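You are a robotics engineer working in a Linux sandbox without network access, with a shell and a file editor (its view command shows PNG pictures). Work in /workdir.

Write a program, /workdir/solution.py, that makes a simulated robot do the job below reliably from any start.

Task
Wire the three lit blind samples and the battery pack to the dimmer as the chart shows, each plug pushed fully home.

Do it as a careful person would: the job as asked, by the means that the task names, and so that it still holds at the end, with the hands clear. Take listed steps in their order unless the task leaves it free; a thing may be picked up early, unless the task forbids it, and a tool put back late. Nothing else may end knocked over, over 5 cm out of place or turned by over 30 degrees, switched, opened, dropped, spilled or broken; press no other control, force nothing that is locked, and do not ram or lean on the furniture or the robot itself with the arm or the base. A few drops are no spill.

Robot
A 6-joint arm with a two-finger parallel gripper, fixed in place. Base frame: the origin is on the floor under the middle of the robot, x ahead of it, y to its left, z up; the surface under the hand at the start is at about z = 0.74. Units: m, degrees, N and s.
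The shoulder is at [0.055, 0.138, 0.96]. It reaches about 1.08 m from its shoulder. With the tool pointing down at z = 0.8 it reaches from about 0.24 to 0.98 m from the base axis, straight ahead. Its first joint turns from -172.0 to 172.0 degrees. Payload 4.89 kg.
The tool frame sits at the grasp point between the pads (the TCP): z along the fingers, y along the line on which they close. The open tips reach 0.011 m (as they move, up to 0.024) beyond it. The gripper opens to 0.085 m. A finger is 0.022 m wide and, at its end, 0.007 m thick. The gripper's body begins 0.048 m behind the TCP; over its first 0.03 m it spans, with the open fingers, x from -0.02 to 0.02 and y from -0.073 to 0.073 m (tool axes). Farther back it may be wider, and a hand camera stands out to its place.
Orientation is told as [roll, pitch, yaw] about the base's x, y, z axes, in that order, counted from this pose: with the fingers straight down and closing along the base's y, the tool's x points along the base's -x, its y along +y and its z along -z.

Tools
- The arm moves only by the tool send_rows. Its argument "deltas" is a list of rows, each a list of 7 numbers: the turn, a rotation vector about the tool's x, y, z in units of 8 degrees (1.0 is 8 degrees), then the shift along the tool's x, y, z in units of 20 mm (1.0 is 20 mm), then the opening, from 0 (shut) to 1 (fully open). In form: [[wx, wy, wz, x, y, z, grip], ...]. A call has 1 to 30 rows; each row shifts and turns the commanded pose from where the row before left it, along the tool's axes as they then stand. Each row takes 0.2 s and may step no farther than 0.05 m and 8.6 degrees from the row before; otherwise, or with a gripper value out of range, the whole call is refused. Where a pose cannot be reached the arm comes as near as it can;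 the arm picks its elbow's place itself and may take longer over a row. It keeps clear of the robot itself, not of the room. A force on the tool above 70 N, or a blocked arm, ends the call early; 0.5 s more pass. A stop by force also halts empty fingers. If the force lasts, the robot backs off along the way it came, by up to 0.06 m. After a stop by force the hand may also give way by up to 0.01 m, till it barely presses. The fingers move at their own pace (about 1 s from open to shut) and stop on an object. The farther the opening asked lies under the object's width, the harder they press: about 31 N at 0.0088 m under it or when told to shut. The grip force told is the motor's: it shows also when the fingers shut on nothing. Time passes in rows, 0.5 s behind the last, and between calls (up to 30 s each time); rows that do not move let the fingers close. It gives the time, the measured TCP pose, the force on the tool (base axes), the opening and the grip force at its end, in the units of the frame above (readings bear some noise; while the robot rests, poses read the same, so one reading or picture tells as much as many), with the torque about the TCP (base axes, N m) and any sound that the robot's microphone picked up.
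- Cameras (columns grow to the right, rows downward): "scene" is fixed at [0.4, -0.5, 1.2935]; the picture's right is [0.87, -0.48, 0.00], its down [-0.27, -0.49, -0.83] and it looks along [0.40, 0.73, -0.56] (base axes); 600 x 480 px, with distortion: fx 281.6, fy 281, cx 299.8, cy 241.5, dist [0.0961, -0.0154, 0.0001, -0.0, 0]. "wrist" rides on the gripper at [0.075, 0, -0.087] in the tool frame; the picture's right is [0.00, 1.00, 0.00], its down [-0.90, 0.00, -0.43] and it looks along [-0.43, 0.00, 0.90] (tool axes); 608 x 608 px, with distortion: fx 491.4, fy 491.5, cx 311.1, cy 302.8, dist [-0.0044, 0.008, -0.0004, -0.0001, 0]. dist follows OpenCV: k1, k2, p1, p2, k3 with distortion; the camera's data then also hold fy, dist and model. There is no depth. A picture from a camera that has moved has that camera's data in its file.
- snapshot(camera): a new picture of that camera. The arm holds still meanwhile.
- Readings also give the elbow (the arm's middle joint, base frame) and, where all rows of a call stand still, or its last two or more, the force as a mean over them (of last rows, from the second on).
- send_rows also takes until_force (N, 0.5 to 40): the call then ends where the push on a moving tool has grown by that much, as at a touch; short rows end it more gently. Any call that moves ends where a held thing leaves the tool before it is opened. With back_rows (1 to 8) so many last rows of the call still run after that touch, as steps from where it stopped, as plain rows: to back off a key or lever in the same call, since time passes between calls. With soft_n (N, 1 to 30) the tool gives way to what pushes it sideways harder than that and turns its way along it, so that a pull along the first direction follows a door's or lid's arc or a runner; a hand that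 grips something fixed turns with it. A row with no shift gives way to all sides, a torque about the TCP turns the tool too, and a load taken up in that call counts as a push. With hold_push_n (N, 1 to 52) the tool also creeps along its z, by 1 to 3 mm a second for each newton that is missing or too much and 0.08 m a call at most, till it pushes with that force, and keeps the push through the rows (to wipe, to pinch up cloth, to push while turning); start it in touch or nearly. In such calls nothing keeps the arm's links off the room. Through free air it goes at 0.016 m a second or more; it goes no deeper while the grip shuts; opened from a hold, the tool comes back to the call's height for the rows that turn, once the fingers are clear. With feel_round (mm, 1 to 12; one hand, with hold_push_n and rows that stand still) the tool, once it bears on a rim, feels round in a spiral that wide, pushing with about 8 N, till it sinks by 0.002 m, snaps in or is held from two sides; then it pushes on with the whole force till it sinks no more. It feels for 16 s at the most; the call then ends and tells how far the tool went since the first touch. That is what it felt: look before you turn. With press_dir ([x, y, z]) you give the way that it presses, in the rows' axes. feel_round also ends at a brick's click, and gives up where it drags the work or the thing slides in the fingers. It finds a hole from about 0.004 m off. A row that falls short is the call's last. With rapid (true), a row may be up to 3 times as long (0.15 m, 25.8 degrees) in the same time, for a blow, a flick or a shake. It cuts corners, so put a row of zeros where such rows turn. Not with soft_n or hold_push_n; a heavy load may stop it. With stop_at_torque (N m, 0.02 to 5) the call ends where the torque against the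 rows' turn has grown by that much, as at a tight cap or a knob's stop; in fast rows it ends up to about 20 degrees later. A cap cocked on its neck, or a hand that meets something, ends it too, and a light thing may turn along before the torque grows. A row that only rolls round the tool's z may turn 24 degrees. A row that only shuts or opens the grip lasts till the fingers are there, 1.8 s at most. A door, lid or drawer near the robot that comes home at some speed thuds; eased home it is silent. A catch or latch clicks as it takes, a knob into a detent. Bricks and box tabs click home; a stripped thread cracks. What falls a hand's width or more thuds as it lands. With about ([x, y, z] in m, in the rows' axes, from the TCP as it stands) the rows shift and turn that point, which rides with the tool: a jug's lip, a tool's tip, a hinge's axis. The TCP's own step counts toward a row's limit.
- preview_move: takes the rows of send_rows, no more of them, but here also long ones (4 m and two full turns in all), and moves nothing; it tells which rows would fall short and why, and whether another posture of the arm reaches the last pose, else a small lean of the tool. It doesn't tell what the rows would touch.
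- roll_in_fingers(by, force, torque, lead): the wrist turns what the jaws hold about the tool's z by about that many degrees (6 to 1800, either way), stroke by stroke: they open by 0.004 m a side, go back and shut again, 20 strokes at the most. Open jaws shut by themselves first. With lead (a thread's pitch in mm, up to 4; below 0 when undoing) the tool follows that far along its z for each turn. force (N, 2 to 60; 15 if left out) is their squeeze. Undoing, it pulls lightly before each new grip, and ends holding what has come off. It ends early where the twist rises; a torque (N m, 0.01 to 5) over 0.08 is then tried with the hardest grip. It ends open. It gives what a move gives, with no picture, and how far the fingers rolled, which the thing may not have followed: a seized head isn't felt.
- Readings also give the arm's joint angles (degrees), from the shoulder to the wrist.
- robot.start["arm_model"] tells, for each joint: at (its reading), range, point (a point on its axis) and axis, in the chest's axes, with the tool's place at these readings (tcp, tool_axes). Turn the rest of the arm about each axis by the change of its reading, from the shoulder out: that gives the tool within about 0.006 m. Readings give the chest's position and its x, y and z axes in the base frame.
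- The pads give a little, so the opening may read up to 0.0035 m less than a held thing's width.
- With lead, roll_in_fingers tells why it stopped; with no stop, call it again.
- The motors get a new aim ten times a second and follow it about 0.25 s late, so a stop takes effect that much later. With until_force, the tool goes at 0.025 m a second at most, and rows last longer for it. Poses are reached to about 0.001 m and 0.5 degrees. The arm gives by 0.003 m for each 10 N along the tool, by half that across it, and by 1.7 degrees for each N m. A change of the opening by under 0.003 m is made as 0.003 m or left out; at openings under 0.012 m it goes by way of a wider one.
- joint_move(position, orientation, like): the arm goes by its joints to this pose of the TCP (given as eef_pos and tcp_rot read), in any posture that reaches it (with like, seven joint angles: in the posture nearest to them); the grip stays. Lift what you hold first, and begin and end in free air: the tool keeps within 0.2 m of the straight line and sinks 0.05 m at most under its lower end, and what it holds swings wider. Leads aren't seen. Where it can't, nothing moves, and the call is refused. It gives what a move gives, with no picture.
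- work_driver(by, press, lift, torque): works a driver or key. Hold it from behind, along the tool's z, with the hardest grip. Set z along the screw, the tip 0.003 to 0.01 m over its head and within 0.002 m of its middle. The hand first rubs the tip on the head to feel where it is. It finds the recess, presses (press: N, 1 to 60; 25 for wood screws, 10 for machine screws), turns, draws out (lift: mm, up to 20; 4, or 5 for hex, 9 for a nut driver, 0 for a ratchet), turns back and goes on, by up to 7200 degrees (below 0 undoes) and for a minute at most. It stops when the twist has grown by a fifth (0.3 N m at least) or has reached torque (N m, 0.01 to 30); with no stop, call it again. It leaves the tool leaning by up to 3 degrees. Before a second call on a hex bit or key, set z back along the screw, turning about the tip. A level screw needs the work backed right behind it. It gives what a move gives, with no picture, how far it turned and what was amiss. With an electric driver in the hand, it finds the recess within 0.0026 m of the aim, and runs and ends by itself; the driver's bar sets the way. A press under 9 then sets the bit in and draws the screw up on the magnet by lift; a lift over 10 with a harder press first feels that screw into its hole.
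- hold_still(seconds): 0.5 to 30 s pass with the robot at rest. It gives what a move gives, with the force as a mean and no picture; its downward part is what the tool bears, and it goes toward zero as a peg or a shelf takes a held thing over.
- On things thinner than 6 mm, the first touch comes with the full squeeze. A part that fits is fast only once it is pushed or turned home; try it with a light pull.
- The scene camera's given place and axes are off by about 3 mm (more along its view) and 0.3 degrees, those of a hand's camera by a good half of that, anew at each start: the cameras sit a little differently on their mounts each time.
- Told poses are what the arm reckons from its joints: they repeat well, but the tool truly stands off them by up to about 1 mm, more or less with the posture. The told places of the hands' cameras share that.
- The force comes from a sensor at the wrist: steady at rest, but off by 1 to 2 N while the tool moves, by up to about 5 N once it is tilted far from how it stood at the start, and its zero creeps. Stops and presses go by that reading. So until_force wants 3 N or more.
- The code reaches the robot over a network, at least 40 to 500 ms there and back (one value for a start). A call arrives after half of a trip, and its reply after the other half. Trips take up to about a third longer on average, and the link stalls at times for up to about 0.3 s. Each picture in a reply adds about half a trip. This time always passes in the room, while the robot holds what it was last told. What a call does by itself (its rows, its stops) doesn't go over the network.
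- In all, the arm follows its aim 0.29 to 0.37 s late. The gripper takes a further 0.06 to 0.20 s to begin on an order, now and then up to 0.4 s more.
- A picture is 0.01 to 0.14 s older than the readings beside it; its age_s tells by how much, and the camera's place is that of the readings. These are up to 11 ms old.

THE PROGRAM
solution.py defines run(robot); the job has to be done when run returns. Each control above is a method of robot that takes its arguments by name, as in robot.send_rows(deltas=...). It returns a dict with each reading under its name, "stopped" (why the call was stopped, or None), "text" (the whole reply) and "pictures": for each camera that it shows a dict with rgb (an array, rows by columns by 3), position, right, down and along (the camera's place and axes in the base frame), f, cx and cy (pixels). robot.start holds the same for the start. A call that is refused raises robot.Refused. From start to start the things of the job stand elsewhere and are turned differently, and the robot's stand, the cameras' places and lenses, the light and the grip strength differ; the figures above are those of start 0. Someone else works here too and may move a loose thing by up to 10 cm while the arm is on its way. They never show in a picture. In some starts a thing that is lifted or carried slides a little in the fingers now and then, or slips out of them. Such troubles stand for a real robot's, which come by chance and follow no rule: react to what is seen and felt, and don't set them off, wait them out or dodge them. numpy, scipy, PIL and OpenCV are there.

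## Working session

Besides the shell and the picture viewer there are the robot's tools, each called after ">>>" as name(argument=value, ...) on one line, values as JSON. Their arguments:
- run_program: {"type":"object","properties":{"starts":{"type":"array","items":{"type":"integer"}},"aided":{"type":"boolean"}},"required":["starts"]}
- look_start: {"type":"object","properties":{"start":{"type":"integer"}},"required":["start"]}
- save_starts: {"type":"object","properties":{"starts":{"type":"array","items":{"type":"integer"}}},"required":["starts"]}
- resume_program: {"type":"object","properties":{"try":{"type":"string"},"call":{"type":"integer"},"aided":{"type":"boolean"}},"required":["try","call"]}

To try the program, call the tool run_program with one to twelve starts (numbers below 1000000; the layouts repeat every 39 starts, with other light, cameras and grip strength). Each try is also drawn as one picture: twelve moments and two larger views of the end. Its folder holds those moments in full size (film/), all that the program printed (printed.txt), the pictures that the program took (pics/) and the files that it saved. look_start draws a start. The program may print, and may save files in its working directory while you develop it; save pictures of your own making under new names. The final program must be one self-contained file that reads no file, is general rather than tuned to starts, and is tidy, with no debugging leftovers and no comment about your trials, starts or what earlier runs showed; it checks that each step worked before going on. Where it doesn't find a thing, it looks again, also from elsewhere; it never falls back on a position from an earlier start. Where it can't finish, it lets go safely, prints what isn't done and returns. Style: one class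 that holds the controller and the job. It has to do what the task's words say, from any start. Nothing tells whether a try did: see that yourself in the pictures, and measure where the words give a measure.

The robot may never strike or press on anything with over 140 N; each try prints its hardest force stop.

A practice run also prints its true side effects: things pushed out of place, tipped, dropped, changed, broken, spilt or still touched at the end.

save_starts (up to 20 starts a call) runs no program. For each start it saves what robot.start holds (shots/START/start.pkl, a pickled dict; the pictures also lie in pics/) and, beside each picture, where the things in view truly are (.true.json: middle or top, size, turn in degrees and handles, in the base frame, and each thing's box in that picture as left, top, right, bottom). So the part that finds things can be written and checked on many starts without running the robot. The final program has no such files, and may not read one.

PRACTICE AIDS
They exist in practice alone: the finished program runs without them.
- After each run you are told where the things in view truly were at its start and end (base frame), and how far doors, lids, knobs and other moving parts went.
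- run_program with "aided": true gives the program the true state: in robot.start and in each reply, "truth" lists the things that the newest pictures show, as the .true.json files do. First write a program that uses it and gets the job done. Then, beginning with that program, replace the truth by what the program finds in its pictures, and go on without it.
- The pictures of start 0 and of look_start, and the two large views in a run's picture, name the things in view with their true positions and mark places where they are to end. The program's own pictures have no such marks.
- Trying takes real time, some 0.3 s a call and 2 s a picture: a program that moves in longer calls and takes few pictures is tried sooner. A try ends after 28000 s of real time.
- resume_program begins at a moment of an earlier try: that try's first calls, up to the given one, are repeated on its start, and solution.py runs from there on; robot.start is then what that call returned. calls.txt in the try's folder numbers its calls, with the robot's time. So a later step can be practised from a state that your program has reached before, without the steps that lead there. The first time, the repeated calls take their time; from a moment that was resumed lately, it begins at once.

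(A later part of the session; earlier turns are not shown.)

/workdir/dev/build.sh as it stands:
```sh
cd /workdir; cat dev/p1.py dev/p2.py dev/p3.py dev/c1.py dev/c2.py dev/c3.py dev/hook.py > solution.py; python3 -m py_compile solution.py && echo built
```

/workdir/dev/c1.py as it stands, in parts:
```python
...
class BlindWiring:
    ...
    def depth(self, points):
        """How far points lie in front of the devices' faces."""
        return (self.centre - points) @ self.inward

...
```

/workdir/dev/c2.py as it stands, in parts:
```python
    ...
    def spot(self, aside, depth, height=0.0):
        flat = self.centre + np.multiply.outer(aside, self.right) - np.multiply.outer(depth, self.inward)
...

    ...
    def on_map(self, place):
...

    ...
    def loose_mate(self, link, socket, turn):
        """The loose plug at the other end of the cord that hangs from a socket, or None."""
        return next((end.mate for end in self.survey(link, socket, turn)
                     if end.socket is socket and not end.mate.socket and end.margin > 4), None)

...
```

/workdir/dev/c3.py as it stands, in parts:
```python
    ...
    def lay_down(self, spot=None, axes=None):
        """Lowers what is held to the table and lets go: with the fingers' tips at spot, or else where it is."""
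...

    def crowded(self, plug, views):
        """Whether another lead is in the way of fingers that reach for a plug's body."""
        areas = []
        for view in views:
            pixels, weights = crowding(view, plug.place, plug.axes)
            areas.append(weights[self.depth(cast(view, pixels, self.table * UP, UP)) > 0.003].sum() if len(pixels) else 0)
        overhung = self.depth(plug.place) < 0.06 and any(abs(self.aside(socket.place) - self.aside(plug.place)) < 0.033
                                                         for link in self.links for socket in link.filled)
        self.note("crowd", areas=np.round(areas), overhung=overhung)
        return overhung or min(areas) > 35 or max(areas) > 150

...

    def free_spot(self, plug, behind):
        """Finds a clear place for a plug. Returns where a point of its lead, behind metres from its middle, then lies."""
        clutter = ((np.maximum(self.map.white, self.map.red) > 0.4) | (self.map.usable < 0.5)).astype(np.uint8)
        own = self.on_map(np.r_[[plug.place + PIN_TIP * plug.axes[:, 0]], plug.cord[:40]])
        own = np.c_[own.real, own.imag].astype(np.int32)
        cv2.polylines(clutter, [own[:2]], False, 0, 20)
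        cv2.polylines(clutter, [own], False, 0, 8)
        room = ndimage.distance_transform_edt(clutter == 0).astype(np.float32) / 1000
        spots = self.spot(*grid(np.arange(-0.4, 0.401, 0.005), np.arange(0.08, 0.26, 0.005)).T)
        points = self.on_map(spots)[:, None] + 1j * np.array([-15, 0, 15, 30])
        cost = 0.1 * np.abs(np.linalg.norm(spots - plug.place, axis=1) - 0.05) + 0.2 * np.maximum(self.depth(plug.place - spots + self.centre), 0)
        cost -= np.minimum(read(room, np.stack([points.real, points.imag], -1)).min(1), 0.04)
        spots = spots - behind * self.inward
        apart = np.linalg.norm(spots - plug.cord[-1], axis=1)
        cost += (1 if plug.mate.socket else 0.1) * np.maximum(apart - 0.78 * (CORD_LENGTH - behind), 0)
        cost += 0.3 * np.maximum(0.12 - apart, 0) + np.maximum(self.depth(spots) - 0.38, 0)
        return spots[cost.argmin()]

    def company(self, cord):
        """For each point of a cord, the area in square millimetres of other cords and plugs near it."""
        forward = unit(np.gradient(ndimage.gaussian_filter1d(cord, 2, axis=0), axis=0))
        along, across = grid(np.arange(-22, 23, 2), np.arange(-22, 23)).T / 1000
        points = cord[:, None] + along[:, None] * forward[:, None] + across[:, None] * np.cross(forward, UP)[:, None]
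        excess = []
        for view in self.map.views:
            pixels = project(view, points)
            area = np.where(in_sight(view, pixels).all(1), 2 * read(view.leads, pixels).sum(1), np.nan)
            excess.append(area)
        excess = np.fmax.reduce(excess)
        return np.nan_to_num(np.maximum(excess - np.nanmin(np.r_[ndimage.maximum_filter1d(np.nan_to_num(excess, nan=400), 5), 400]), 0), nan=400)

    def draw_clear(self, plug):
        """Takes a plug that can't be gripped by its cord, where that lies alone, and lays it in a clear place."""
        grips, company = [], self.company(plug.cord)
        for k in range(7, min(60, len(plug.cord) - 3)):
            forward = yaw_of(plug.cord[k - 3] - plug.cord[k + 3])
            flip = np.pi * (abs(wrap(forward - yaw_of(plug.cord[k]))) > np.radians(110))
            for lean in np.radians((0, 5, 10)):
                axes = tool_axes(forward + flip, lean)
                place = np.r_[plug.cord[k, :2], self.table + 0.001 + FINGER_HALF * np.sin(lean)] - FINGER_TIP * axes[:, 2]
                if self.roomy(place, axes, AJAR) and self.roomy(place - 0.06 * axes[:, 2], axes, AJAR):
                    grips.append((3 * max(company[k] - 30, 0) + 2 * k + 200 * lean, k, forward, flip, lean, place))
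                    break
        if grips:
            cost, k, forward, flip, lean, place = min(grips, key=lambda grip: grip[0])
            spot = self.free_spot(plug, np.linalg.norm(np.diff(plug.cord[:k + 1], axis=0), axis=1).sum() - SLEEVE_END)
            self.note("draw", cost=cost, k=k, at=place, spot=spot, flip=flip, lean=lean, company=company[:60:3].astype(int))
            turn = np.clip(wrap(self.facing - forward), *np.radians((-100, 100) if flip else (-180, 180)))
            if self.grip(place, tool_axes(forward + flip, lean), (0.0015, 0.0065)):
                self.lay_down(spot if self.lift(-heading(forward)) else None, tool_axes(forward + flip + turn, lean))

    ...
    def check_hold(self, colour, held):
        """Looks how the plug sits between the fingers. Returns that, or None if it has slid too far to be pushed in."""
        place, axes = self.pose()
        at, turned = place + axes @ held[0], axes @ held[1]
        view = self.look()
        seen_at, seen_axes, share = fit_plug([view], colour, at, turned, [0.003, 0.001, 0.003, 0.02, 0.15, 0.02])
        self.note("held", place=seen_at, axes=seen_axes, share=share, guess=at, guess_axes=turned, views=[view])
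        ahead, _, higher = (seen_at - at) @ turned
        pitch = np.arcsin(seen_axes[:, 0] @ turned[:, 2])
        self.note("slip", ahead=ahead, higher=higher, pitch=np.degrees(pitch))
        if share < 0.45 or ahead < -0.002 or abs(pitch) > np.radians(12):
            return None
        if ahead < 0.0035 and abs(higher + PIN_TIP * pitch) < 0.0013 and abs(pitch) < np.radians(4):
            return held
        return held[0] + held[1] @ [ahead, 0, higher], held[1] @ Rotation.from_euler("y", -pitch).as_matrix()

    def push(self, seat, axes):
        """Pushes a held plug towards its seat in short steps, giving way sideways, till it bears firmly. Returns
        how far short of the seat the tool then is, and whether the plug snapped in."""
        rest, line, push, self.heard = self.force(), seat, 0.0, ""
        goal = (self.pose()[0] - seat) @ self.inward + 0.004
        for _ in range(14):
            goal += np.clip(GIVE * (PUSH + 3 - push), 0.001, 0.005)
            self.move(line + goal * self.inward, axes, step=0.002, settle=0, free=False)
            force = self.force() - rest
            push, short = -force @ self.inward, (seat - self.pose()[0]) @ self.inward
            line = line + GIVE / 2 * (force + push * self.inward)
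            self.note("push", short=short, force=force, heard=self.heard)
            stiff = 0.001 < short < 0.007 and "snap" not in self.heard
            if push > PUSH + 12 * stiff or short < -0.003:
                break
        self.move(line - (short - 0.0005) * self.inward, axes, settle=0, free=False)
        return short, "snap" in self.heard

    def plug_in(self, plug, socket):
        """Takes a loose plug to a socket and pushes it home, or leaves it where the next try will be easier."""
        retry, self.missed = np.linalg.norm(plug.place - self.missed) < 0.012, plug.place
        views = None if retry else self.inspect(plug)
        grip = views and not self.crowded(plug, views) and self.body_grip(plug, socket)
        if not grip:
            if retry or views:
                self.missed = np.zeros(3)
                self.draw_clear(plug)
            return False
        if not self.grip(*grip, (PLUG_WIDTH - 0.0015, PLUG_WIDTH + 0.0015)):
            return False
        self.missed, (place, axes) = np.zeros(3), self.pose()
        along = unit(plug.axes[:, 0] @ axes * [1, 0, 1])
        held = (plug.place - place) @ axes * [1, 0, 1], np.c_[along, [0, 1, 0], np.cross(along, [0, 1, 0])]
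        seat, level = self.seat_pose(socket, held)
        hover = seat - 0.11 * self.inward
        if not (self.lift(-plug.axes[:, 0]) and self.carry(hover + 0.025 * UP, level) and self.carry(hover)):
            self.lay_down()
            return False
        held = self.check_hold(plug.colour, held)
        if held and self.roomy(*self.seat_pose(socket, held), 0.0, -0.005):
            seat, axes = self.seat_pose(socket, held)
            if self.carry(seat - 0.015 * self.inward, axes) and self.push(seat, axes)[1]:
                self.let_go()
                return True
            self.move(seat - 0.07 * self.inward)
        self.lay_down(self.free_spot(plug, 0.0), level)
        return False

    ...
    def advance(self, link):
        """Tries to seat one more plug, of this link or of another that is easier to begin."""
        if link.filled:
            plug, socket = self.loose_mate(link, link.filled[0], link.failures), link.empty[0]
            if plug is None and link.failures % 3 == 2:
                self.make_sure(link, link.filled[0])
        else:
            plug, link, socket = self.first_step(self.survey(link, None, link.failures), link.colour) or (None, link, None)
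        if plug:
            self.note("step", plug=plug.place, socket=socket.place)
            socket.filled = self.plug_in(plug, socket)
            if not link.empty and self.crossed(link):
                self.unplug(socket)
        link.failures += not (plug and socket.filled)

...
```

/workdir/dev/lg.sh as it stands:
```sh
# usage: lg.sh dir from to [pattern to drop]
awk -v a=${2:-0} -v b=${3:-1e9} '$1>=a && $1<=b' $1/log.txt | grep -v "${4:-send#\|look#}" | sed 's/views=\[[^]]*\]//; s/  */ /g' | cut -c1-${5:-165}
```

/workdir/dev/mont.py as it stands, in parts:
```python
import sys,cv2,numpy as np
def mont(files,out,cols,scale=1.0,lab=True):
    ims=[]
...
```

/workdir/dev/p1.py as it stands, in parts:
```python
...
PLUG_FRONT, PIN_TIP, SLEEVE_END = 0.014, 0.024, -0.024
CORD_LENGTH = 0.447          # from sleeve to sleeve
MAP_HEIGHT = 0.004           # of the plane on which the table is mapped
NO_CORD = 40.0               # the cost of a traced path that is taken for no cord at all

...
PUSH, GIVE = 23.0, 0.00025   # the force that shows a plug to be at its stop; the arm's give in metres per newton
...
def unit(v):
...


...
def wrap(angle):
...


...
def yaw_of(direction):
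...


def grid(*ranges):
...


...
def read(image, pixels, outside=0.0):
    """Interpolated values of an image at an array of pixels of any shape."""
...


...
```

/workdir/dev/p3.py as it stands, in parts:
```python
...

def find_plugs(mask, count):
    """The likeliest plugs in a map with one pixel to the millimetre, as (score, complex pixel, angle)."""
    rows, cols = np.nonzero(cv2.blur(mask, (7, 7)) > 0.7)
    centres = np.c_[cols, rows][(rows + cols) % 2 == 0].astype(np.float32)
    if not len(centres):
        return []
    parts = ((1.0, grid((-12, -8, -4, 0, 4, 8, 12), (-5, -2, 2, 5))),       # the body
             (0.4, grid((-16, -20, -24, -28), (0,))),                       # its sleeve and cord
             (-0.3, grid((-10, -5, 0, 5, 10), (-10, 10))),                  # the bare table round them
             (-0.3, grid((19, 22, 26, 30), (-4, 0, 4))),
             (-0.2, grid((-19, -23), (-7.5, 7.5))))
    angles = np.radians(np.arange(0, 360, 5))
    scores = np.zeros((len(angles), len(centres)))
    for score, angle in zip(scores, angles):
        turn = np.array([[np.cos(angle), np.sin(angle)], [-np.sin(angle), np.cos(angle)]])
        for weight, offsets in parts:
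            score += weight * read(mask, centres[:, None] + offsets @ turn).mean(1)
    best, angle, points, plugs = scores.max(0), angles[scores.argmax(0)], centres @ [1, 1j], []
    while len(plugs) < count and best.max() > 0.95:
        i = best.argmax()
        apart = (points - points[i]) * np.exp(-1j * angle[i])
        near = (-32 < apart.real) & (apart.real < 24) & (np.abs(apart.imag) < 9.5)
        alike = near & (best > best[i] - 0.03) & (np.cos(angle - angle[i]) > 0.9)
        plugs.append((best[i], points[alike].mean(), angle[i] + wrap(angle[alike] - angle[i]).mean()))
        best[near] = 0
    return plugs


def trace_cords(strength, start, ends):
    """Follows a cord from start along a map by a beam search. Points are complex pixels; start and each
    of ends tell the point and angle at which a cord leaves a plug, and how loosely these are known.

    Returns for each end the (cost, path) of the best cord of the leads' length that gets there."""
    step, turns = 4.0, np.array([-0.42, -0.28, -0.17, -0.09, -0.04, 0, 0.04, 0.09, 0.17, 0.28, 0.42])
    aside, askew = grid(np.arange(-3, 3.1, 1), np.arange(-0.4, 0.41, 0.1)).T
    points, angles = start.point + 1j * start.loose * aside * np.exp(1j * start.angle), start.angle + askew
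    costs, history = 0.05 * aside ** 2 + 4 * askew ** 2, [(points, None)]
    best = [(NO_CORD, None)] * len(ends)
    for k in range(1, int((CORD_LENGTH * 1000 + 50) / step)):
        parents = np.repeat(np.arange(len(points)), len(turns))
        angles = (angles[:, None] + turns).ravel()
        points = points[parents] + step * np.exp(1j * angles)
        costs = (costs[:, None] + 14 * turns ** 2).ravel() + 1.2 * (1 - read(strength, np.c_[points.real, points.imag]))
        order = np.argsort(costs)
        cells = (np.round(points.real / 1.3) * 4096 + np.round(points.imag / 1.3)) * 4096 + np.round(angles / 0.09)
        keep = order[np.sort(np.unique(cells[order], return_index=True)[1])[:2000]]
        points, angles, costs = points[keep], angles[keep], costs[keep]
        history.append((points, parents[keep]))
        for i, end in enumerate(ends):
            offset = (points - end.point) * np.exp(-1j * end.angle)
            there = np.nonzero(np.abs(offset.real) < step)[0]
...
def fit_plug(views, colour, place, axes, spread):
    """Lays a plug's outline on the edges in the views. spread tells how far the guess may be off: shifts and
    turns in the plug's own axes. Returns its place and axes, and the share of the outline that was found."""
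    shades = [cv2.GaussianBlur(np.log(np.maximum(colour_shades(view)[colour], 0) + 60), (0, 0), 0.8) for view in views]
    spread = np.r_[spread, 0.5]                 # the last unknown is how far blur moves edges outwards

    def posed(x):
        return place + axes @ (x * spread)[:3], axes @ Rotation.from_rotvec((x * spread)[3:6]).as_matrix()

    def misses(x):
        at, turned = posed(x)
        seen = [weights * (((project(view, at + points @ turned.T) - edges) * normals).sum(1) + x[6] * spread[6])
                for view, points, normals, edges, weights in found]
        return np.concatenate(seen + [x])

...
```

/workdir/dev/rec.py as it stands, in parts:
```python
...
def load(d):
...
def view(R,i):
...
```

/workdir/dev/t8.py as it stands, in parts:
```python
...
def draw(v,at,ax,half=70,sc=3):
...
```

View /workdir/dev/a.png

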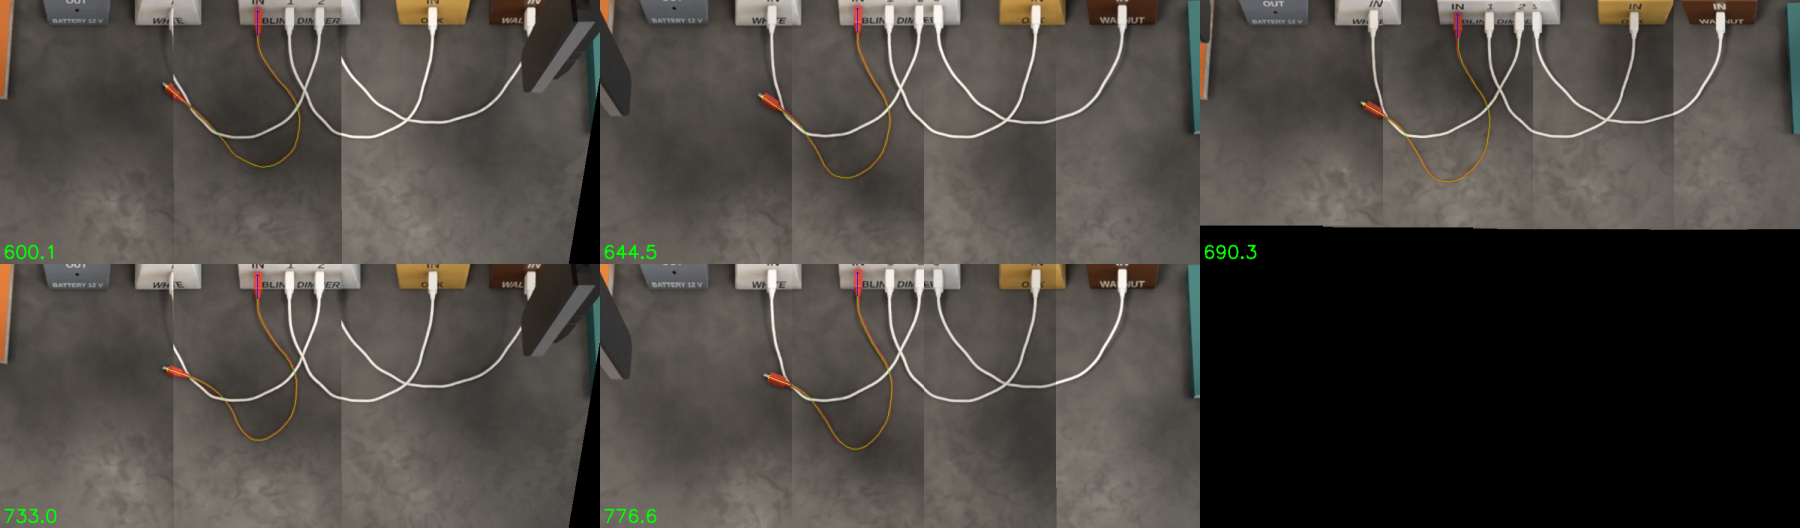

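```bash
cd /workdir && cat > dev/st.py <<'E'
# compact summary of runs: st.py dir...
import sys,re,numpy as np
for d in sys.argv[1:]:
    L=open(d+'/log.txt').read().splitlines()
    def vals(tag,key): return [float(m.group(1)) for l in L if ' '+tag+' ' in l for m in [re.search(key+r'=(-?[\d.e-]+)',l)] if m]
    print('==',d)
    print(' ahead',np.round(np.array(vals('SLIP','ahead'))*1e3,1),'high',np.round(np.array(vals('SLIP','higher'))*1e3,1),'pitch',np.round(vals('SLIP','pitch')).astype(int))
    print(' out',np.round(np.array(vals('SEATED','out'))*1e3,1),'minshare insp %.2f held %.2f seat %.2f'%tuple(min(vals(t,'share') or [9]) for t in('INSPECT','HELD','SEATED')),'draws',sum(' DRAW ' in l for l in L),'minmargin',min([float(x) for l in L if ' SURVEY ' in l for x in re.findall(r'[\d.]+',l.split('margins=')[1])] or [0]))
    P=[];cur=[]
    for l in L:
        if ' PUSH ' in l: cur.append(l)
        elif cur and 'let_go' in l or cur and 'set_fingers' in l: P.append(cur);cur=[]
    out=[]
    for p in P:
        sh=[float(re.search(r'short=(\S+)',l).group(1))*1e3 for l in p];f=[-float(re.search(r'force=\[\s*(\S+)',l).group(1)) for l in p]
        pre=[x for x,l in zip(f,p) if 'snap' not in l]
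        out.append('%.1f/%d/%d%s'%(sh[-1],max(pre or [0]),f[-1],'' if 'snap' in p[-1] else '!'))
    print(' push',' '.join(out))
    for l in L:
        if 'send#' in l:
            tail=re.split(r'gap \S+ \S+',l)[1].strip();who=l.split()[2]
            if tail and not(who in('grip','lay_down') and 'heard' not in tail) and not(who=='push' and tail=="['heard: snap']"): print('  ',l.split()[0],who,re.search(r'F \[[^]]*\] gap \S+',l).group(0),tail[:110])
E
python3 dev/st.py runs/010_start*
```

```text
== runs/010_start10
 ahead [0.1 0.9 0.2 0.7 0.6 0.5 1.6 2.2] high [ 0.3 -0.7 -0.1 -0.4 -0.5 -0.  -0.9 -0.9] pitch [-1  2 -1  4  0  0  1  2]
 out [-0.7  0.4  0.6  0.1  0.1  0.6 -0.2  0.1] minshare insp 0.99 held 0.52 seat 0.98 draws 1 minmargin 29.0
 push -0.1/22/23 0.4/14/23 0.2/10/23 0.0/10/24 0.1/10/23 -0.4/11/23 0.1/22/24 -0.0/10/23
== runs/010_start12
 ahead [0.8 1.2 1.5 0.8 0.7 1.3 1.7 2.8] high [-0.8  0.1 -0.4  0.2 -0.6 -0.8 -0.7 -1.1] pitch [1 2 2 2 2 1 3 3]
 out [ 0.1  0.  -0.3  0.2  0.   0.3  0.1  0.3] minshare insp 0.93 held 0.55 seat 0.97 draws 1 minmargin 11.2
 push -0.2/10/23 -0.1/21/23 -0.0/6/23 -0.5/19/25 -0.5/19/26 0.1/9/25 -0.9/17/25 -0.9/20/24
== runs/010_start14
 ahead [-0.3 -0.2  0.3  1.   0.8  0.5  0.6  0.8] high [ 0.3  0.2  0.4 -0.4 -0.7 -0.8 -0.3 -0.9] pitch [ 0 -1  0  0  1  0  1  2]
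 out [-0.1 -0.7  0.2  0.   0.2  0.8  0.2 -0.2] minshare insp 0.77 held 0.52 seat 0.98 draws 1 minmargin 9.2
 push -0.3/15/25 -1.2/12/25 -0.2/18/26 0.1/10/24 0.2/14/25 -0.6/21/25 -0.1/10/26 0.0/14/25
   351.1 carry F [3.1, 0.4, 1.2] gap 0.014 stopped in row 2: the force on the tool changed by as much as was asked; the commanded pos
== runs/010_start4
 ahead [ 1.2 -0.   0.5  0.2  0.2  0.   1.9  2.9] high [-0.6  0.5 -0.1  0.1  0.1 -0.3 -1.  -2. ] pitch [2 0 1 0 0 0 2 2]
 out [ 0.1  0.1  0.5  0.2  0.4  0.6 -0.2 -0.7] minshare insp 0.99 held 0.64 seat 0.98 draws 0 minmargin 21.8
 push -0.1/9/23 -0.8/13/23 -0.4/8/23 -0.3/9/25 -0.3/19/23 -0.4/18/23 -0.0/9/25 -0.4/17/24
== runs/010_start5
 ahead [1.3 1.4 0.5 0.4 0.6 0.6 2.9 2.2] high [-0.8 -0.9 -0.8  0.1  0.3 -0.5 -1.4  0.3] pitch [1 1 2 0 0 1 2 3]
 out [0.1 0.1 0.3 0.3 0.  0.1 0.5 0.4] minshare insp 0.98 held 0.64 seat 0.98 draws 6 minmargin 32.3
 push -0.3/12/26 -0.3/8/26 0.2/20/26 -0.5/11/24 0.2/12/25 -0.4/18/26 0.2/16/27 -2.4/11/26
== runs/010_start6
 ahead [1.  0.9 1.1 0.2 1.4 0.1 1.5 1.6] high [-0.4 -0.8 -0.3 -0.4 -1.1 -0.3 -1.5 -0.8] pitch [1 0 0 0 1 0 2 1]
 out [0.4 0.  0.2 0.2 0.1 0.3 0.2 0.5] minshare insp 0.99 held 0.59 seat 0.98 draws 0 minmargin 14.1
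 push 0.2/8/24 0.0/11/24 0.2/19/25 -0.5/14/26 0.5/8/24 -0.6/9/27 -0.2/19/23 -0.0/19/26
== runs/010_start8
 ahead [0.2 0.1 0.6 0.7 0.4 0.3 1.  4.1] high [-0.3 -0.1 -0.6 -0.2 -0.2  0.1 -0.9 -3.5] pitch [0 0 0 0 0 0 1 7]
 out [ 0.3  1.1  0.5  0.1  0.4  0.4  0.2 -0.3] minshare insp 0.98 held 0.61 seat 0.98 draws 0 minmargin 31.7
 push -0.5/7/24 -0.6/18/27 -0.1/8/27 0.3/9/25 -0.7/15/26 -0.2/11/23 -0.2/10/25 -3.3/19/20 0.2/29/29!
== runs/010_start9
 ahead [1.7 1.1 0.9 0.8 1.5 1.9 2.2 1.6] high [-1.3 -0.6 -0.9 -0.7 -0.9 -0.9 -1.3 -0.8] pitch [2 1 1 3 4 2 2 1]
 out [-0.   0.3  0.6  0.4  0.1 -0.  -0.3 -0.2] minshare insp 0.96 held 0.59 seat 0.95 draws 1 minmargin 0.9
 push -0.2/14/27 -0.3/10/26 -0.3/12/23 -1.2/6/26 0.3/18/23 -0.4/16/23 -0.4/13/24 -0.4/9/24
```

```bash
cd /workdir && cat dev/t9.py dev/rec.py; grep -E "HELD|SLIP" runs/010_start8/log.txt | tail -4 | cut -c1-220; sh dev/lg.sh runs/010_start8 440 480 'look#' 200 | grep -A30 HELD | cut -c1-170 | head -30; cd dev; python3 t9.py ../runs/010_start8 2>&1 | tail -9
```

```text
from t8 import *
R=load(sys.argv[1]);ims=[]
for n in R['notes']:
    if n['what']=='held':
        v=view(R,n['views'][0]);ims.append(draw(v,n['place'],n['axes'],80,2))
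mont(ims[1::2]+ims[0::2][:2],'dev/a.png',5)
import sys,glob,pickle,time;sys.path.insert(0,'dev')
import numpy as np,cv2
from p1 import make_view,corrected
from mont import mont
np.set_printoptions(precision=4,suppress=True,linewidth=170)
def load(d):
    return pickle.load(open(d+'/rec.pkl','rb'))
def view(R,i):
    r=R['rec'][i];p=dict(r['pic']);p['rgb']=cv2.imdecode(p['png'],1)[:,:,::-1]
    v=corrected(make_view(p),R['mount']);v.truth=r['truth'];v.pose=r['pose'];v.gap=r['gap'];v.n=i
    return v
def bgr(a): return np.ascontiguousarray(np.clip(a,0,255).astype(np.uint8)[:,:,::-1])
389.3 HELD place=[0.7258 0.4203 0.7733] axes=[ 0.7 -0.8 -0.4] share=0.6964 views=[66] err_mm=[ 0.8  1.3 -1.7] tyaw=(0.0, 90)
389.3 SLIP ahead=0.001 higher=-0.0009 pitch=0.9289
442.9 HELD place=[0.7291 0.1209 0.7705] axes=[ 0.1 -6.7  0.4] share=0.807 views=[72] err_mm=[ 4.1  0.9 -2.5] tyaw=(0.0, 94)
442.9 SLIP ahead=0.0041 higher=-0.0035 pitch=6.6026
442.9 HELD place=[0.7291 0.1209 0.7705] axes=[ 0.1 -6.7 0.4] share=0.807 err_mm=[ 4.1 0.9 -2.5] tyaw=(0.0, 94)
442.9 SLIP ahead=0.0041 higher=-0.0035 pitch=6.6026
447.7 send#275 carry 6 {'until_force': 4.5} [0.8084, 0.1206, 0.7993] [-0.1, -18.4, 0.1] F [-0.5, -0.6, -0.7] gap 0.0129 36.1 
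449.4 send#276 push 5 [0.8177, 0.1203, 0.7997] [-0.1, -18.4, 0.1] F [-1.1, 0.4, -0.6] gap 0.0129 36.2 
449.4 PUSH short=0.0058 force=[-0.6 1. 0.1] heard=
450.6 send#277 push 3 [0.8194, 0.1206, 0.7991] [-0.1, -17.9, 0.1] F [-8.6, 0.4, -0.8] gap 0.0129 36.4 
450.6 PUSH short=0.0041 force=[-8.1 1. -0.1] heard=
451.9 send#278 push 3 [0.8221, 0.1207, 0.7984] [-0.1, -17.3, 0.0] F [-14.3, -0.8, -0.9] gap 0.0129 36.0 
451.9 PUSH short=0.0014 force=[-13.8 -0.2 -0.2] heard=
453.0 send#279 push 2 [0.8235, 0.1205, 0.7983] [-0.1, -17.1, 0.0] F [-19.6, -1.8, -0.1] gap 0.0129 36.4 
453.0 PUSH short=0.0 force=[-19.1 -1.2 0.6] heard=
453.9 send#280 push 1 [0.8254, 0.1205, 0.7983] [0.0, -17.2, 0.0] F [-19.4, -0.2, -0.7] gap 0.0129 35.7 
453.9 PUSH short=-0.0019 force=[-18.9 0.4 0. ] heard=
454.8 send#281 push 1 [0.8268, 0.1207, 0.7978] [0.0, -17.1, 0.0] F [-21.3, -0.1, 0.6] gap 0.0129 35.6 ['heard: snap']
454.8 PUSH short=-0.0033 force=[-20.8 0.5 1.3] heard=heard: snap
455.6 send#282 push 1 [0.8265, 0.1207, 0.7975] [0.0, -17.9, 0.0] F [-3.4, -0.2, -3.7] gap 0.0129 36.7 
457.1 send#283 set_fingers 1 [0.8265, 0.1207, 0.7975] [0.0, -17.9, 0.0] F [-0.5, 0.1, -0.1] gap 0.0201 0.0 
458.4 send#284 let_go 3 [0.7978, 0.1206, 0.8569] [0.1, -18.4, 0.0] F [-0.1, -0.1, -0.8] gap 0.0201 0.1 
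460.5 send#285 look_at 7 [0.7304, 0.2697, 1.0602] [0.2, 9.8, 0.0] F [0.2, 0.4, -0.2] gap 0.0851 0.1 
460.5 SURVEY colour=red doubt=[0.0, 0.0] margins=[35.6]
463.7 send#287 look_at 7 [0.7879, 0.4531, 0.8939] [-0.1, -12.8, -34.7] F [-0.1, -1.0, -0.5] gap 0.0851 0.0 
466.5 send#289 look_at 10 [0.788, 0.388, 0.8934] [0.1, -13.2, 35.0] F [-0.4, 0.7, -0.2] gap 0.0851 0.1 
466.5 SEATED place=[0.8345 0.4206 0.7744] axes=[ 0. -0.4 0.6] share=1.0 out=0.0003 err_mm=[-0.5 0.6 -0.6] tyaw=(0.0, 90)
469.4 send#291 look_at 10 [0.7888, 0.3033, 0.8931] [0.0, -13.1, -34.9] F [0.1, -0.2, -0.4] gap 0.0851 0.0 
472.3 send#293 look_at 10 [0.7895, 0.2384, 0.8936] [0.0, -13.0, 35.3] F [-0.3, 0.3, 0.1] gap 0.0851 0.1 
472.3 SEATED place=[0.8343 0.2707 0.7746] axes=[-0.4 1. 0.7] share=0.9833 out=0.0011 err_mm=[-0.7 0.7 -0.4] tyaw=(0.0, 90)
474.4 send#295 grip 6 [0.799, 0.2706, 0.8506] [0.1, -25.0, 0.5] F [-0.1, -0.4, -0.4] gap 0.0201 0.0 
477.5 send#296 grip 12 {'until_force': 5} [0.8221, 0.271, 0.8002] [0.1, -24.9, 0.0] F [-0.4, -1.1, -0.4] gap 0.0201 0.1 
479.0 send#297 grip 4 {'until_force': 4} [0.8246, 0.2704, 0.7961] [0.1, -24.9, 0.0] F [-0.4, -0.2, -0.2] gap 0.0201 0.2 
479.0 TOUCH short=-0.0002
Traceback (most recent call last):
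  File "/workdir/dev/t9.py", line 1, in <module>
    from t8 import *
  File "/workdir/dev/t8.py", line 2, in <module>
    exec(open('dev/p1.py').read()+open('dev/p3.py').read())
         ~~~~^^^^^^^^^^^^^
FileNotFoundError: [Errno 2] No such file or directory: 'dev/p1.py'
```

```bash
cd /workdir && cat dev/t8.py dev/t10.py; cat > dev/t13.py <<'E'
from t8 import *
ims=[]
for d in sys.argv[1:]:
    R=load(d)
    H=[n for n in R['notes'] if n['what']=='held']
    for n in (H[-1],H[1]):
        v=view(R,n['views'][0]);ims.append(draw(v,n['place'],n['axes'],80,2))
mont(ims,'dev/a.png',4)
E
python3 dev/t13.py runs/010_start8 runs/010_start4 runs/010_start12 runs/010_start5
```

```text
from rec import *
exec(open('dev/p1.py').read()+open('dev/p3.py').read())
import json
def draw(v,at,ax,half=70,sc=3):
    c=project(v,at).astype(int);im=bgr(v.rgb);im=cv2.copyMakeBorder(im,half,half,half,half,0)[c[1]:c[1]+2*half,c[0]:c[0]+2*half]
    im=cv2.resize(im,None,fx=sc,fy=sc,interpolation=cv2.INTER_CUBIC)
    P,N=plug_outline(v,at,ax)
    for p in project(v,at+P@ax.T): cv2.circle(im,tuple(np.round((p-c+half+.5)*sc-.5).astype(int)),1,(0,0,255),-1)
    return im
if __name__=='__main__':
  ims=[]
  for n,z,sp in (('002',0,0),('004',0,0),('011',0,1),('014',0.0285,1)):
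    p=json.load(open(f'runs/005_start0/pics/{n}_wrist.json'));p['rgb']=cv2.imread(f'runs/005_start0/pics/{n}_wrist.png')[:,:,::-1]
    v=make_view(p);t=time.time()
    at,ax,q=fit_plug([v],'white',np.array([0.611,-0.02,0.7465+z]),level_axes(np.radians(16)),[.004,.004,.002,.1,.1,.15])
    print(n,at,Rotation.from_matrix(ax).as_euler('xyz',degrees=True),q,time.time()-t);ims.append(draw(v,at,ax,75,3))
  mont(ims,'dev/a.png',4)
from t8 import *
for d in sorted(glob.glob('runs/009*')):
    R=load(d);N=R['notes'];out=[]
    for i,n in enumerate(N):
        if n['what']=='slip':
            for h in (N[i-2],N[i-1]):
                sh=(h['place']-h['guess'])@h['guess_axes'];tip=(h['place']+h['axes'][:,0]*.024-h['guess']-h['guess_axes'][:,0]*.024)@h['guess_axes']
                out.append([sh[0]*1e3,sh[1]*1e3,tip[2]*1e3,np.degrees(Rotation.from_matrix(h['guess_axes'].T@h['axes']).as_rotvec()[1]),h['share']])
    o=np.array(out);print(d,'at grip mean',o[::2].mean(0).round(2),'max',np.abs(o[::2]).max(0).round(1),'| hover mean',o[1::2].mean(0).round(2),'max',np.abs(o[1::2]).max(0).round(1))
    S=[(s.place,l['colour']) for l in R['links'] for s in l['sockets']];res={0:[],1:[]}
    for i,r in enumerate(R['rec']):
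        if r['by'][0]=='plug_in':
            k=int(R['rec'][i-1]['by'][0]=='plug_in');v=view(R,i)
            p,c=min(S,key=lambda s:abs(s[0][1]-r['pose'][0][1]))
            at,ax,q=fit_plug([v],c,p-[.014,0,0],level_axes(R['facing']),[.003,.001,.0003,.1,.01,.02])
            res[k].append('%.1f(%.1f)'%((p[0]-.014-at[0])*1e3,q))
    print('  seated, opened:',*res[0]);print('  seated, backed:',*res[1])
```

View /workdir/dev/a.png

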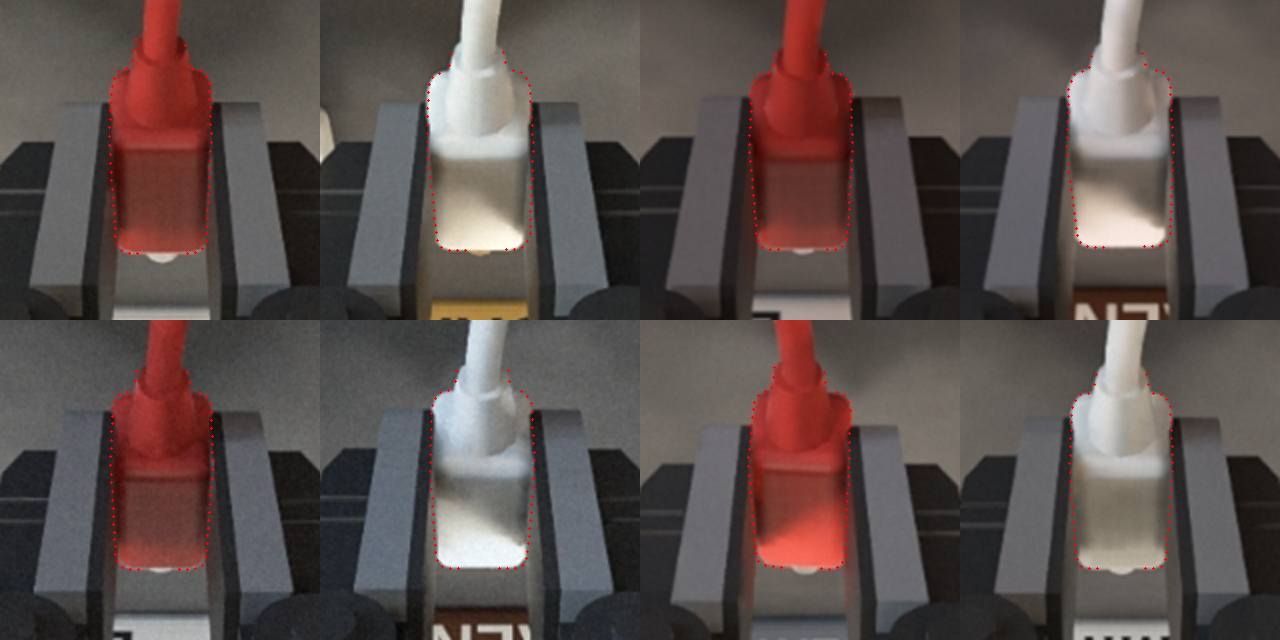

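```bash
cd /workdir && cat > dev/t14.py <<'E'
from t8 import *
src=open('dev/p3.py').read().replace("spread = np.r_[spread, 0.5] ","pass ").replace("(x * spread)[:3]","(spread @ x[:6])[:3]").replace("(x * spread)[3:6]","(spread @ x[:6])[3:6]").replace("x[6] * spread[6]","x[6] * 0.5")
exec(src)
res={}
for d in sorted(glob.glob('runs/010*')):
    R=load(d)
    H=[n for n in R['notes'] if n['what']=='held']
    for j,n in enumerate(H):
        v=view(R,n['views'][0]);at,ax=n['guess'],n['guess_axes']
        T=min([t for t in v.truth if 'plug' in t['name']],key=lambda t:np.linalg.norm(np.array(t['centre'])-at));col=T['name'].split()[0]
        tp=np.radians(T['tilt']-90);tc=np.array(T['centre'])
        ray=unit((at-v.origin)@ax);perp=np.cross(ray,[0,1,0])
        for name,sr in (('none',None),('free',.003),('r.5',.0005),('r.2',.0002),('r0',1e-6)):
            if sr is None: p,a,q=at,ax,1
            else:
                S=np.diag([0,0,0,.02,.15,.02]);S[:3,:3]=np.c_[sr*ray,[0,.001,0],.003*perp]
                p,a,q=fit_plug([v],col,at,ax,S)
            pit=np.arcsin(a[2,0])
            res.setdefault((name,col),[]).append([(p-tc)[0]*1e3,(p-tc)[2]*1e3,np.degrees(pit-tp),((p-tc)[2]+.024*(pit-tp))*1e3,(p-at)@ax@perp*1e3,np.degrees(pit),q])
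for k,o in res.items():
    o=np.array(o);print(k,'mean',o.mean(0).round(1),'sd',o.std(0).round(1),'max',np.abs(o).max(0).round(1),'minq',o[:,-1].min().round(2))
E
python3 dev/t14.py; python3 dev/t12.py 2>&1 | tail -30 | cut -c1-150
```

```text
('none', 'white') mean [-0.5  0.5 -0.1  0.4  0.   0.1  1. ] sd [0.8 0.8 0.8 0.8 0.  0.2 0. ] max [2.3 1.9 3.9 2.  0.  0.4 1. ] minq 1.0
('free', 'white') mean [0.3 0.1 0.6 0.3 0.  0.9 0.7] sd [0.7 0.8 0.9 0.7 0.3 1.1 0.1] max [1.4 1.8 2.5 1.7 0.7 3.9 0.8] minq 0.52
('r.5', 'white') mean [-0.4  0.5  0.3  0.6  0.1  0.5  0.7] sd [0.8 0.8 0.9 0.7 0.3 1.1 0.1] max [2.5 1.9 2.4 1.8 0.7 3.7 0.8] minq 0.52
('r.2', 'white') mean [-0.4  0.5  0.3  0.7  0.1  0.6  0.7] sd [0.8 0.8 0.8 0.7 0.3 1.  0.1] max [2.5 1.9 2.3 1.8 0.7 3.7 0.8] minq 0.54
('r0', 'white') mean [-0.4  0.5  0.3  0.6  0.1  0.5  0.7] sd [0.8 0.8 0.9 0.7 0.3 1.1 0.1] max [2.5 1.9 2.5 1.8 0.7 3.7 0.8] minq 0.52
('none', 'red') mean [-0.4  0.6 -0.3  0.5  0.  -0.   1. ] sd [0.5 0.7 1.  0.8 0.  0.2 0. ] max [1.3 1.9 3.9 1.8 0.  0.3 1. ] minq 1.0
('free', 'red') mean [ 2.1 -0.8  2.1  0.1  0.   2.4  0.8] sd [1.  1.2 1.  1.  0.5 1.6 0.1] max [4.8 3.  4.1 1.7 1.4 7.4 0.9] minq 0.7
('r.5', 'red') mean [-0.3  0.6  1.   1.1  0.1  1.3  0.8] sd [0.6 0.8 0.8 0.9 0.5 1.  0.1] max [1.1 2.  2.8 2.6 1.4 3.9 0.9] minq 0.68
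('r.2', 'red') mean [-0.3  0.7  1.   1.1  0.1  1.3  0.8] sd [0.6 0.8 0.8 0.8 0.5 1.  0.1] max [1.1 2.1 2.7 2.3 1.4 3.8 0.9] minq 0.7
('r0', 'red') mean [-0.3  0.7  1.   1.1  0.1  1.3  0.8] sd [0.6 0.8 0.8 0.8 0.5 1.  0.1] max [1.1 2.1 2.8 2.3 1.4 3.9 0.9] minq 0.68
start14 386.8 [247.  69.] True
      [364 235 274 294 381 376 340 282 186  64  17  16  12  12  12  11   7   6   5   0]
start14 431.1 [305.  61.] True
      [412 277 323 384 391 340 287 237 155 100  10   9   9   9  10  11  10   8   8   4]
start14 481.3 [208. 109.] True
      [441 378 335 373 270 182  86   0   2   1   6   3   4   4   6   5   1 400 400 400]
start15 347.5 [181. 218.] True
      [307 206 400 400 400 400 400 197 158  88  26  21  16  11  12  13  14  11   9   6]
start15 399.2 [21. 27.] False
start15 456.9 [52.  0.] False
_start3 389.7 [  0. 268.] True
      [218  74  11  10  50 123 220 225 155  95   4   5   1   0   0   0   2   3  65 276]
_start3 488.9 [ 98. 102.] True
      [392 203  43  42  41  40  38  34  33  31  27  24  10   5   0   0   0   1   4   6]
_start5 170.4 [0. 1.] False
_start5 391.6 [297. 300.] True
      [475 341 214 139  41  41  69 231 232 233 191  36  32  30  30   5   3   0   0   1]
_start5 507.9 [390.  88.] True
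      [195  66  10   8   4   3   3   1   5   5   5   2   0   0   7  11  15  15  18  19]
_start5 639.1 [ 89. 172.] True
      [400 400 131 151 163 126 149 179 151 135  57   0   0   4   8   9   5   5   6  14]
_start5 683.4 [ 79. 138.] True
      [432 261 114 145 161 137 139 172 156 146  98  43   1   5  11   9   0   0   1   0]
_start5 727.9 [ 77. 143.] True
_start5 770.3 [ 74. 134.] True
_start5 813.5 [ 73. 137.] True
_start5 861.6 [ 73. 141.] True
```

```bash
cd /workdir && python3 - <<'E'
s=open('dev/c3.py').read()
a=s.index("    def free_spot(");b=s.index("    def company(")
s=s[:a]+'''    def free_spot(self, plug, behind):
        """Where to lay the point of a lead that is behind metres from its plug's middle so that the plug comes to
        lie clear, and the yaw that it is to have there. A short end is carried along, a long one trails."""
        clutter = ((np.maximum(self.map.white, self.map.red) > 0.4) | (self.map.usable < 0.5)).astype(np.uint8)
        own = as_pixels(self.on_map(np.r_[[plug.place + PIN_TIP * plug.axes[:, 0]], plug.cord[:40]])).astype(np.int32)
        cv2.polylines(clutter, [own[:2]], False, 0, 20)
        cv2.polylines(clutter, [own], False, 0, 8)
        room = ndimage.distance_transform_edt(clutter == 0).astype(np.float32) / 1000
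        spots = self.spot(*grid(np.arange(-0.4, 0.401, 0.005), np.arange(0.08, 0.38, 0.005)).T)
        trails = behind > 0.1
        ahead = unit((plug.place - spots) * [1, 1, 0] if trails else np.broadcast_to(self.inward, spots.shape))
        places = spots + behind * ahead
        needed = places[:, None] + np.array([0.015, 0, -0.015, -0.03])[:, None] * ahead[:, None]
        apart, drawn = (np.linalg.norm(spots - point, axis=1) for point in (plug.cord[-1], plug.place))
        cost = 0.1 * np.abs(np.linalg.norm(places - plug.place, axis=1) - 0.05)
        cost -= np.minimum(read(room, as_pixels(self.on_map(needed))).min(1), 0.04)
        for weight, excess in ((0.2, self.depth(plug.place) - self.depth(places)),
                               (1.0, np.abs(self.depth(places) - 0.17) - 0.09),
                               (0.5 * trails, behind + 0.06 - drawn),
                               (1.0 if plug.mate.socket else 0.1, apart - 0.78 * (CORD_LENGTH - behind)),
                               (0.3, 0.12 - apart)):
            cost += weight * np.maximum(excess, 0)
        return spots[cost.argmin()], yaw_of(ahead[cost.argmin()])

'''+s[b:]
s=s.replace('''            spot = self.free_spot(plug, np.linalg.norm(np.diff(plug.cord[:k + 1], axis=0), axis=1).sum() - SLEEVE_END)
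''','''            spot, yaw = self.free_spot(plug, k * TRACE_STEP / 1000 - SLEEVE_END)
''').replace("wrap(self.facing - forward)","wrap(yaw - forward)").replace("spot=spot, flip","spot=spot, yaw=np.degrees(yaw), flip")
s=s.replace("self.lay_down(self.free_spot(plug, 0.0), level)","self.lay_down(self.free_spot(plug, 0.0)[0], level)")
s=s.replace('''        if share < 0.45 or ahead < -0.002 or abs(pitch) > np.radians(12):
            return None
        if ahead < 0.0035 and abs(higher + PIN_TIP * pitch) < 0.0013 and abs(pitch) < np.radians(4):
            return held
        return held[0] + held[1] @ [ahead, 0, higher], held[1] @ Rotation.from_euler("y", -pitch).as_matrix()
''','''        if share < 0.4 or not -0.002 < ahead < 0.006 or abs(pitch) > np.radians(12):
            return None
        if abs(higher + PIN_TIP * pitch) < 0.0015 and abs(pitch) < np.radians(5):
            return held
        return held[0] + higher * held[1][:, 2], held[1] @ Rotation.from_euler("y", -pitch).as_matrix()
''')
s=s.replace("or short < -0.003:","or short < -0.006:")
s=s.replace('''    def crowded(self, plug, views):
        """Whether another lead is in the way of fingers that reach for a plug's body."""''','''    def crowded(self, plug, views, failures):
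        """Whether another lead is in the way of fingers that reach for a plug's body; failures make it bolder."""''')
s=s.replace("return overhung or min(areas) > 35 or max(areas) > 150","return overhung or min(areas) > 35 + 15 * failures or max(areas) > 150 + 50 * max(failures - 4, 0)")
s=s.replace("def plug_in(self, plug, socket):","def plug_in(self, plug, socket, failures):").replace("self.crowded(plug, views) and","self.crowded(plug, views, failures) and").replace("self.plug_in(plug, socket)","self.plug_in(plug, socket, link.failures)")
open('dev/c3.py','w').write(s)
s=open('dev/c2.py').read()
s=s.replace("end.margin > 4), None)","end.margin > 4 - turn), None)")
open('dev/c2.py','w').write(s)
s=open('dev/p3.py').read()
s=s.replace("step, turns = 4.0, np.array","step, turns = TRACE_STEP, np.array").replace("np.c_[points.real, points.imag]","as_pixels(points)")
s=s.replace('''def find_plugs(''','''def as_pixels(points):
    return np.stack([points.real, points.imag], -1)


def find_plugs(''')
open('dev/p3.py','w').write(s)
s=open('dev/p1.py').read()
s=s.replace("NO_CORD = 40.0 ","TRACE_STEP = 4.0             # between the points of a traced cord, in millimetres\nNO_CORD = 40.0 ")
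open('dev/p1.py','w').write(s)
E
sh dev/build.sh; cat dev/t12.py
```

```text
built
from rec import *
import importlib.util
sp=importlib.util.spec_from_file_location('sol','solution.py');S=importlib.util.module_from_spec(sp);sp.loader.exec_module(S)
def ctl(R):
    c=S.BlindWiring.__new__(S.BlindWiring);c.centre=R['centre'];c.facing=R['facing'];c.table=R['table'];c.links=[];c.out=[];c.note=lambda w,**k:c.out.append(k);return c
if __name__=='__main__':
  for d in sorted(glob.glob('runs/009*')):
    R=load(d);N=R['notes'];c=ctl(R);out=[]
    for i,n in enumerate(N):
        if n['what']=='survey': sv=n
        if n['what']=='inspect':
            V=[view(R,k) for k in n['views']]
            for v in V: v.leads=np.maximum(*S.lead_masks(v,90).values())
            r=c.crowded(S.Record(place=n['place'],axes=n['axes']),V)
            if c.out[-1]['areas'].max()>0: print(d[-7:],n['clock'],c.out[-1]['areas'],r)
            if r and n['clock']<700:
                e=min((e for e in sv['paired'] if not e.socket),key=lambda e:np.linalg.norm(e.place-n['place']))
                V=[view(R,k) for k in sv['views']]
                for v in V: v.leads=np.maximum(*S.lead_masks(v,40).values())
                c.map=S.Record(views=V);print('     ',c.company(e.cord)[:60:3].astype(int))
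```

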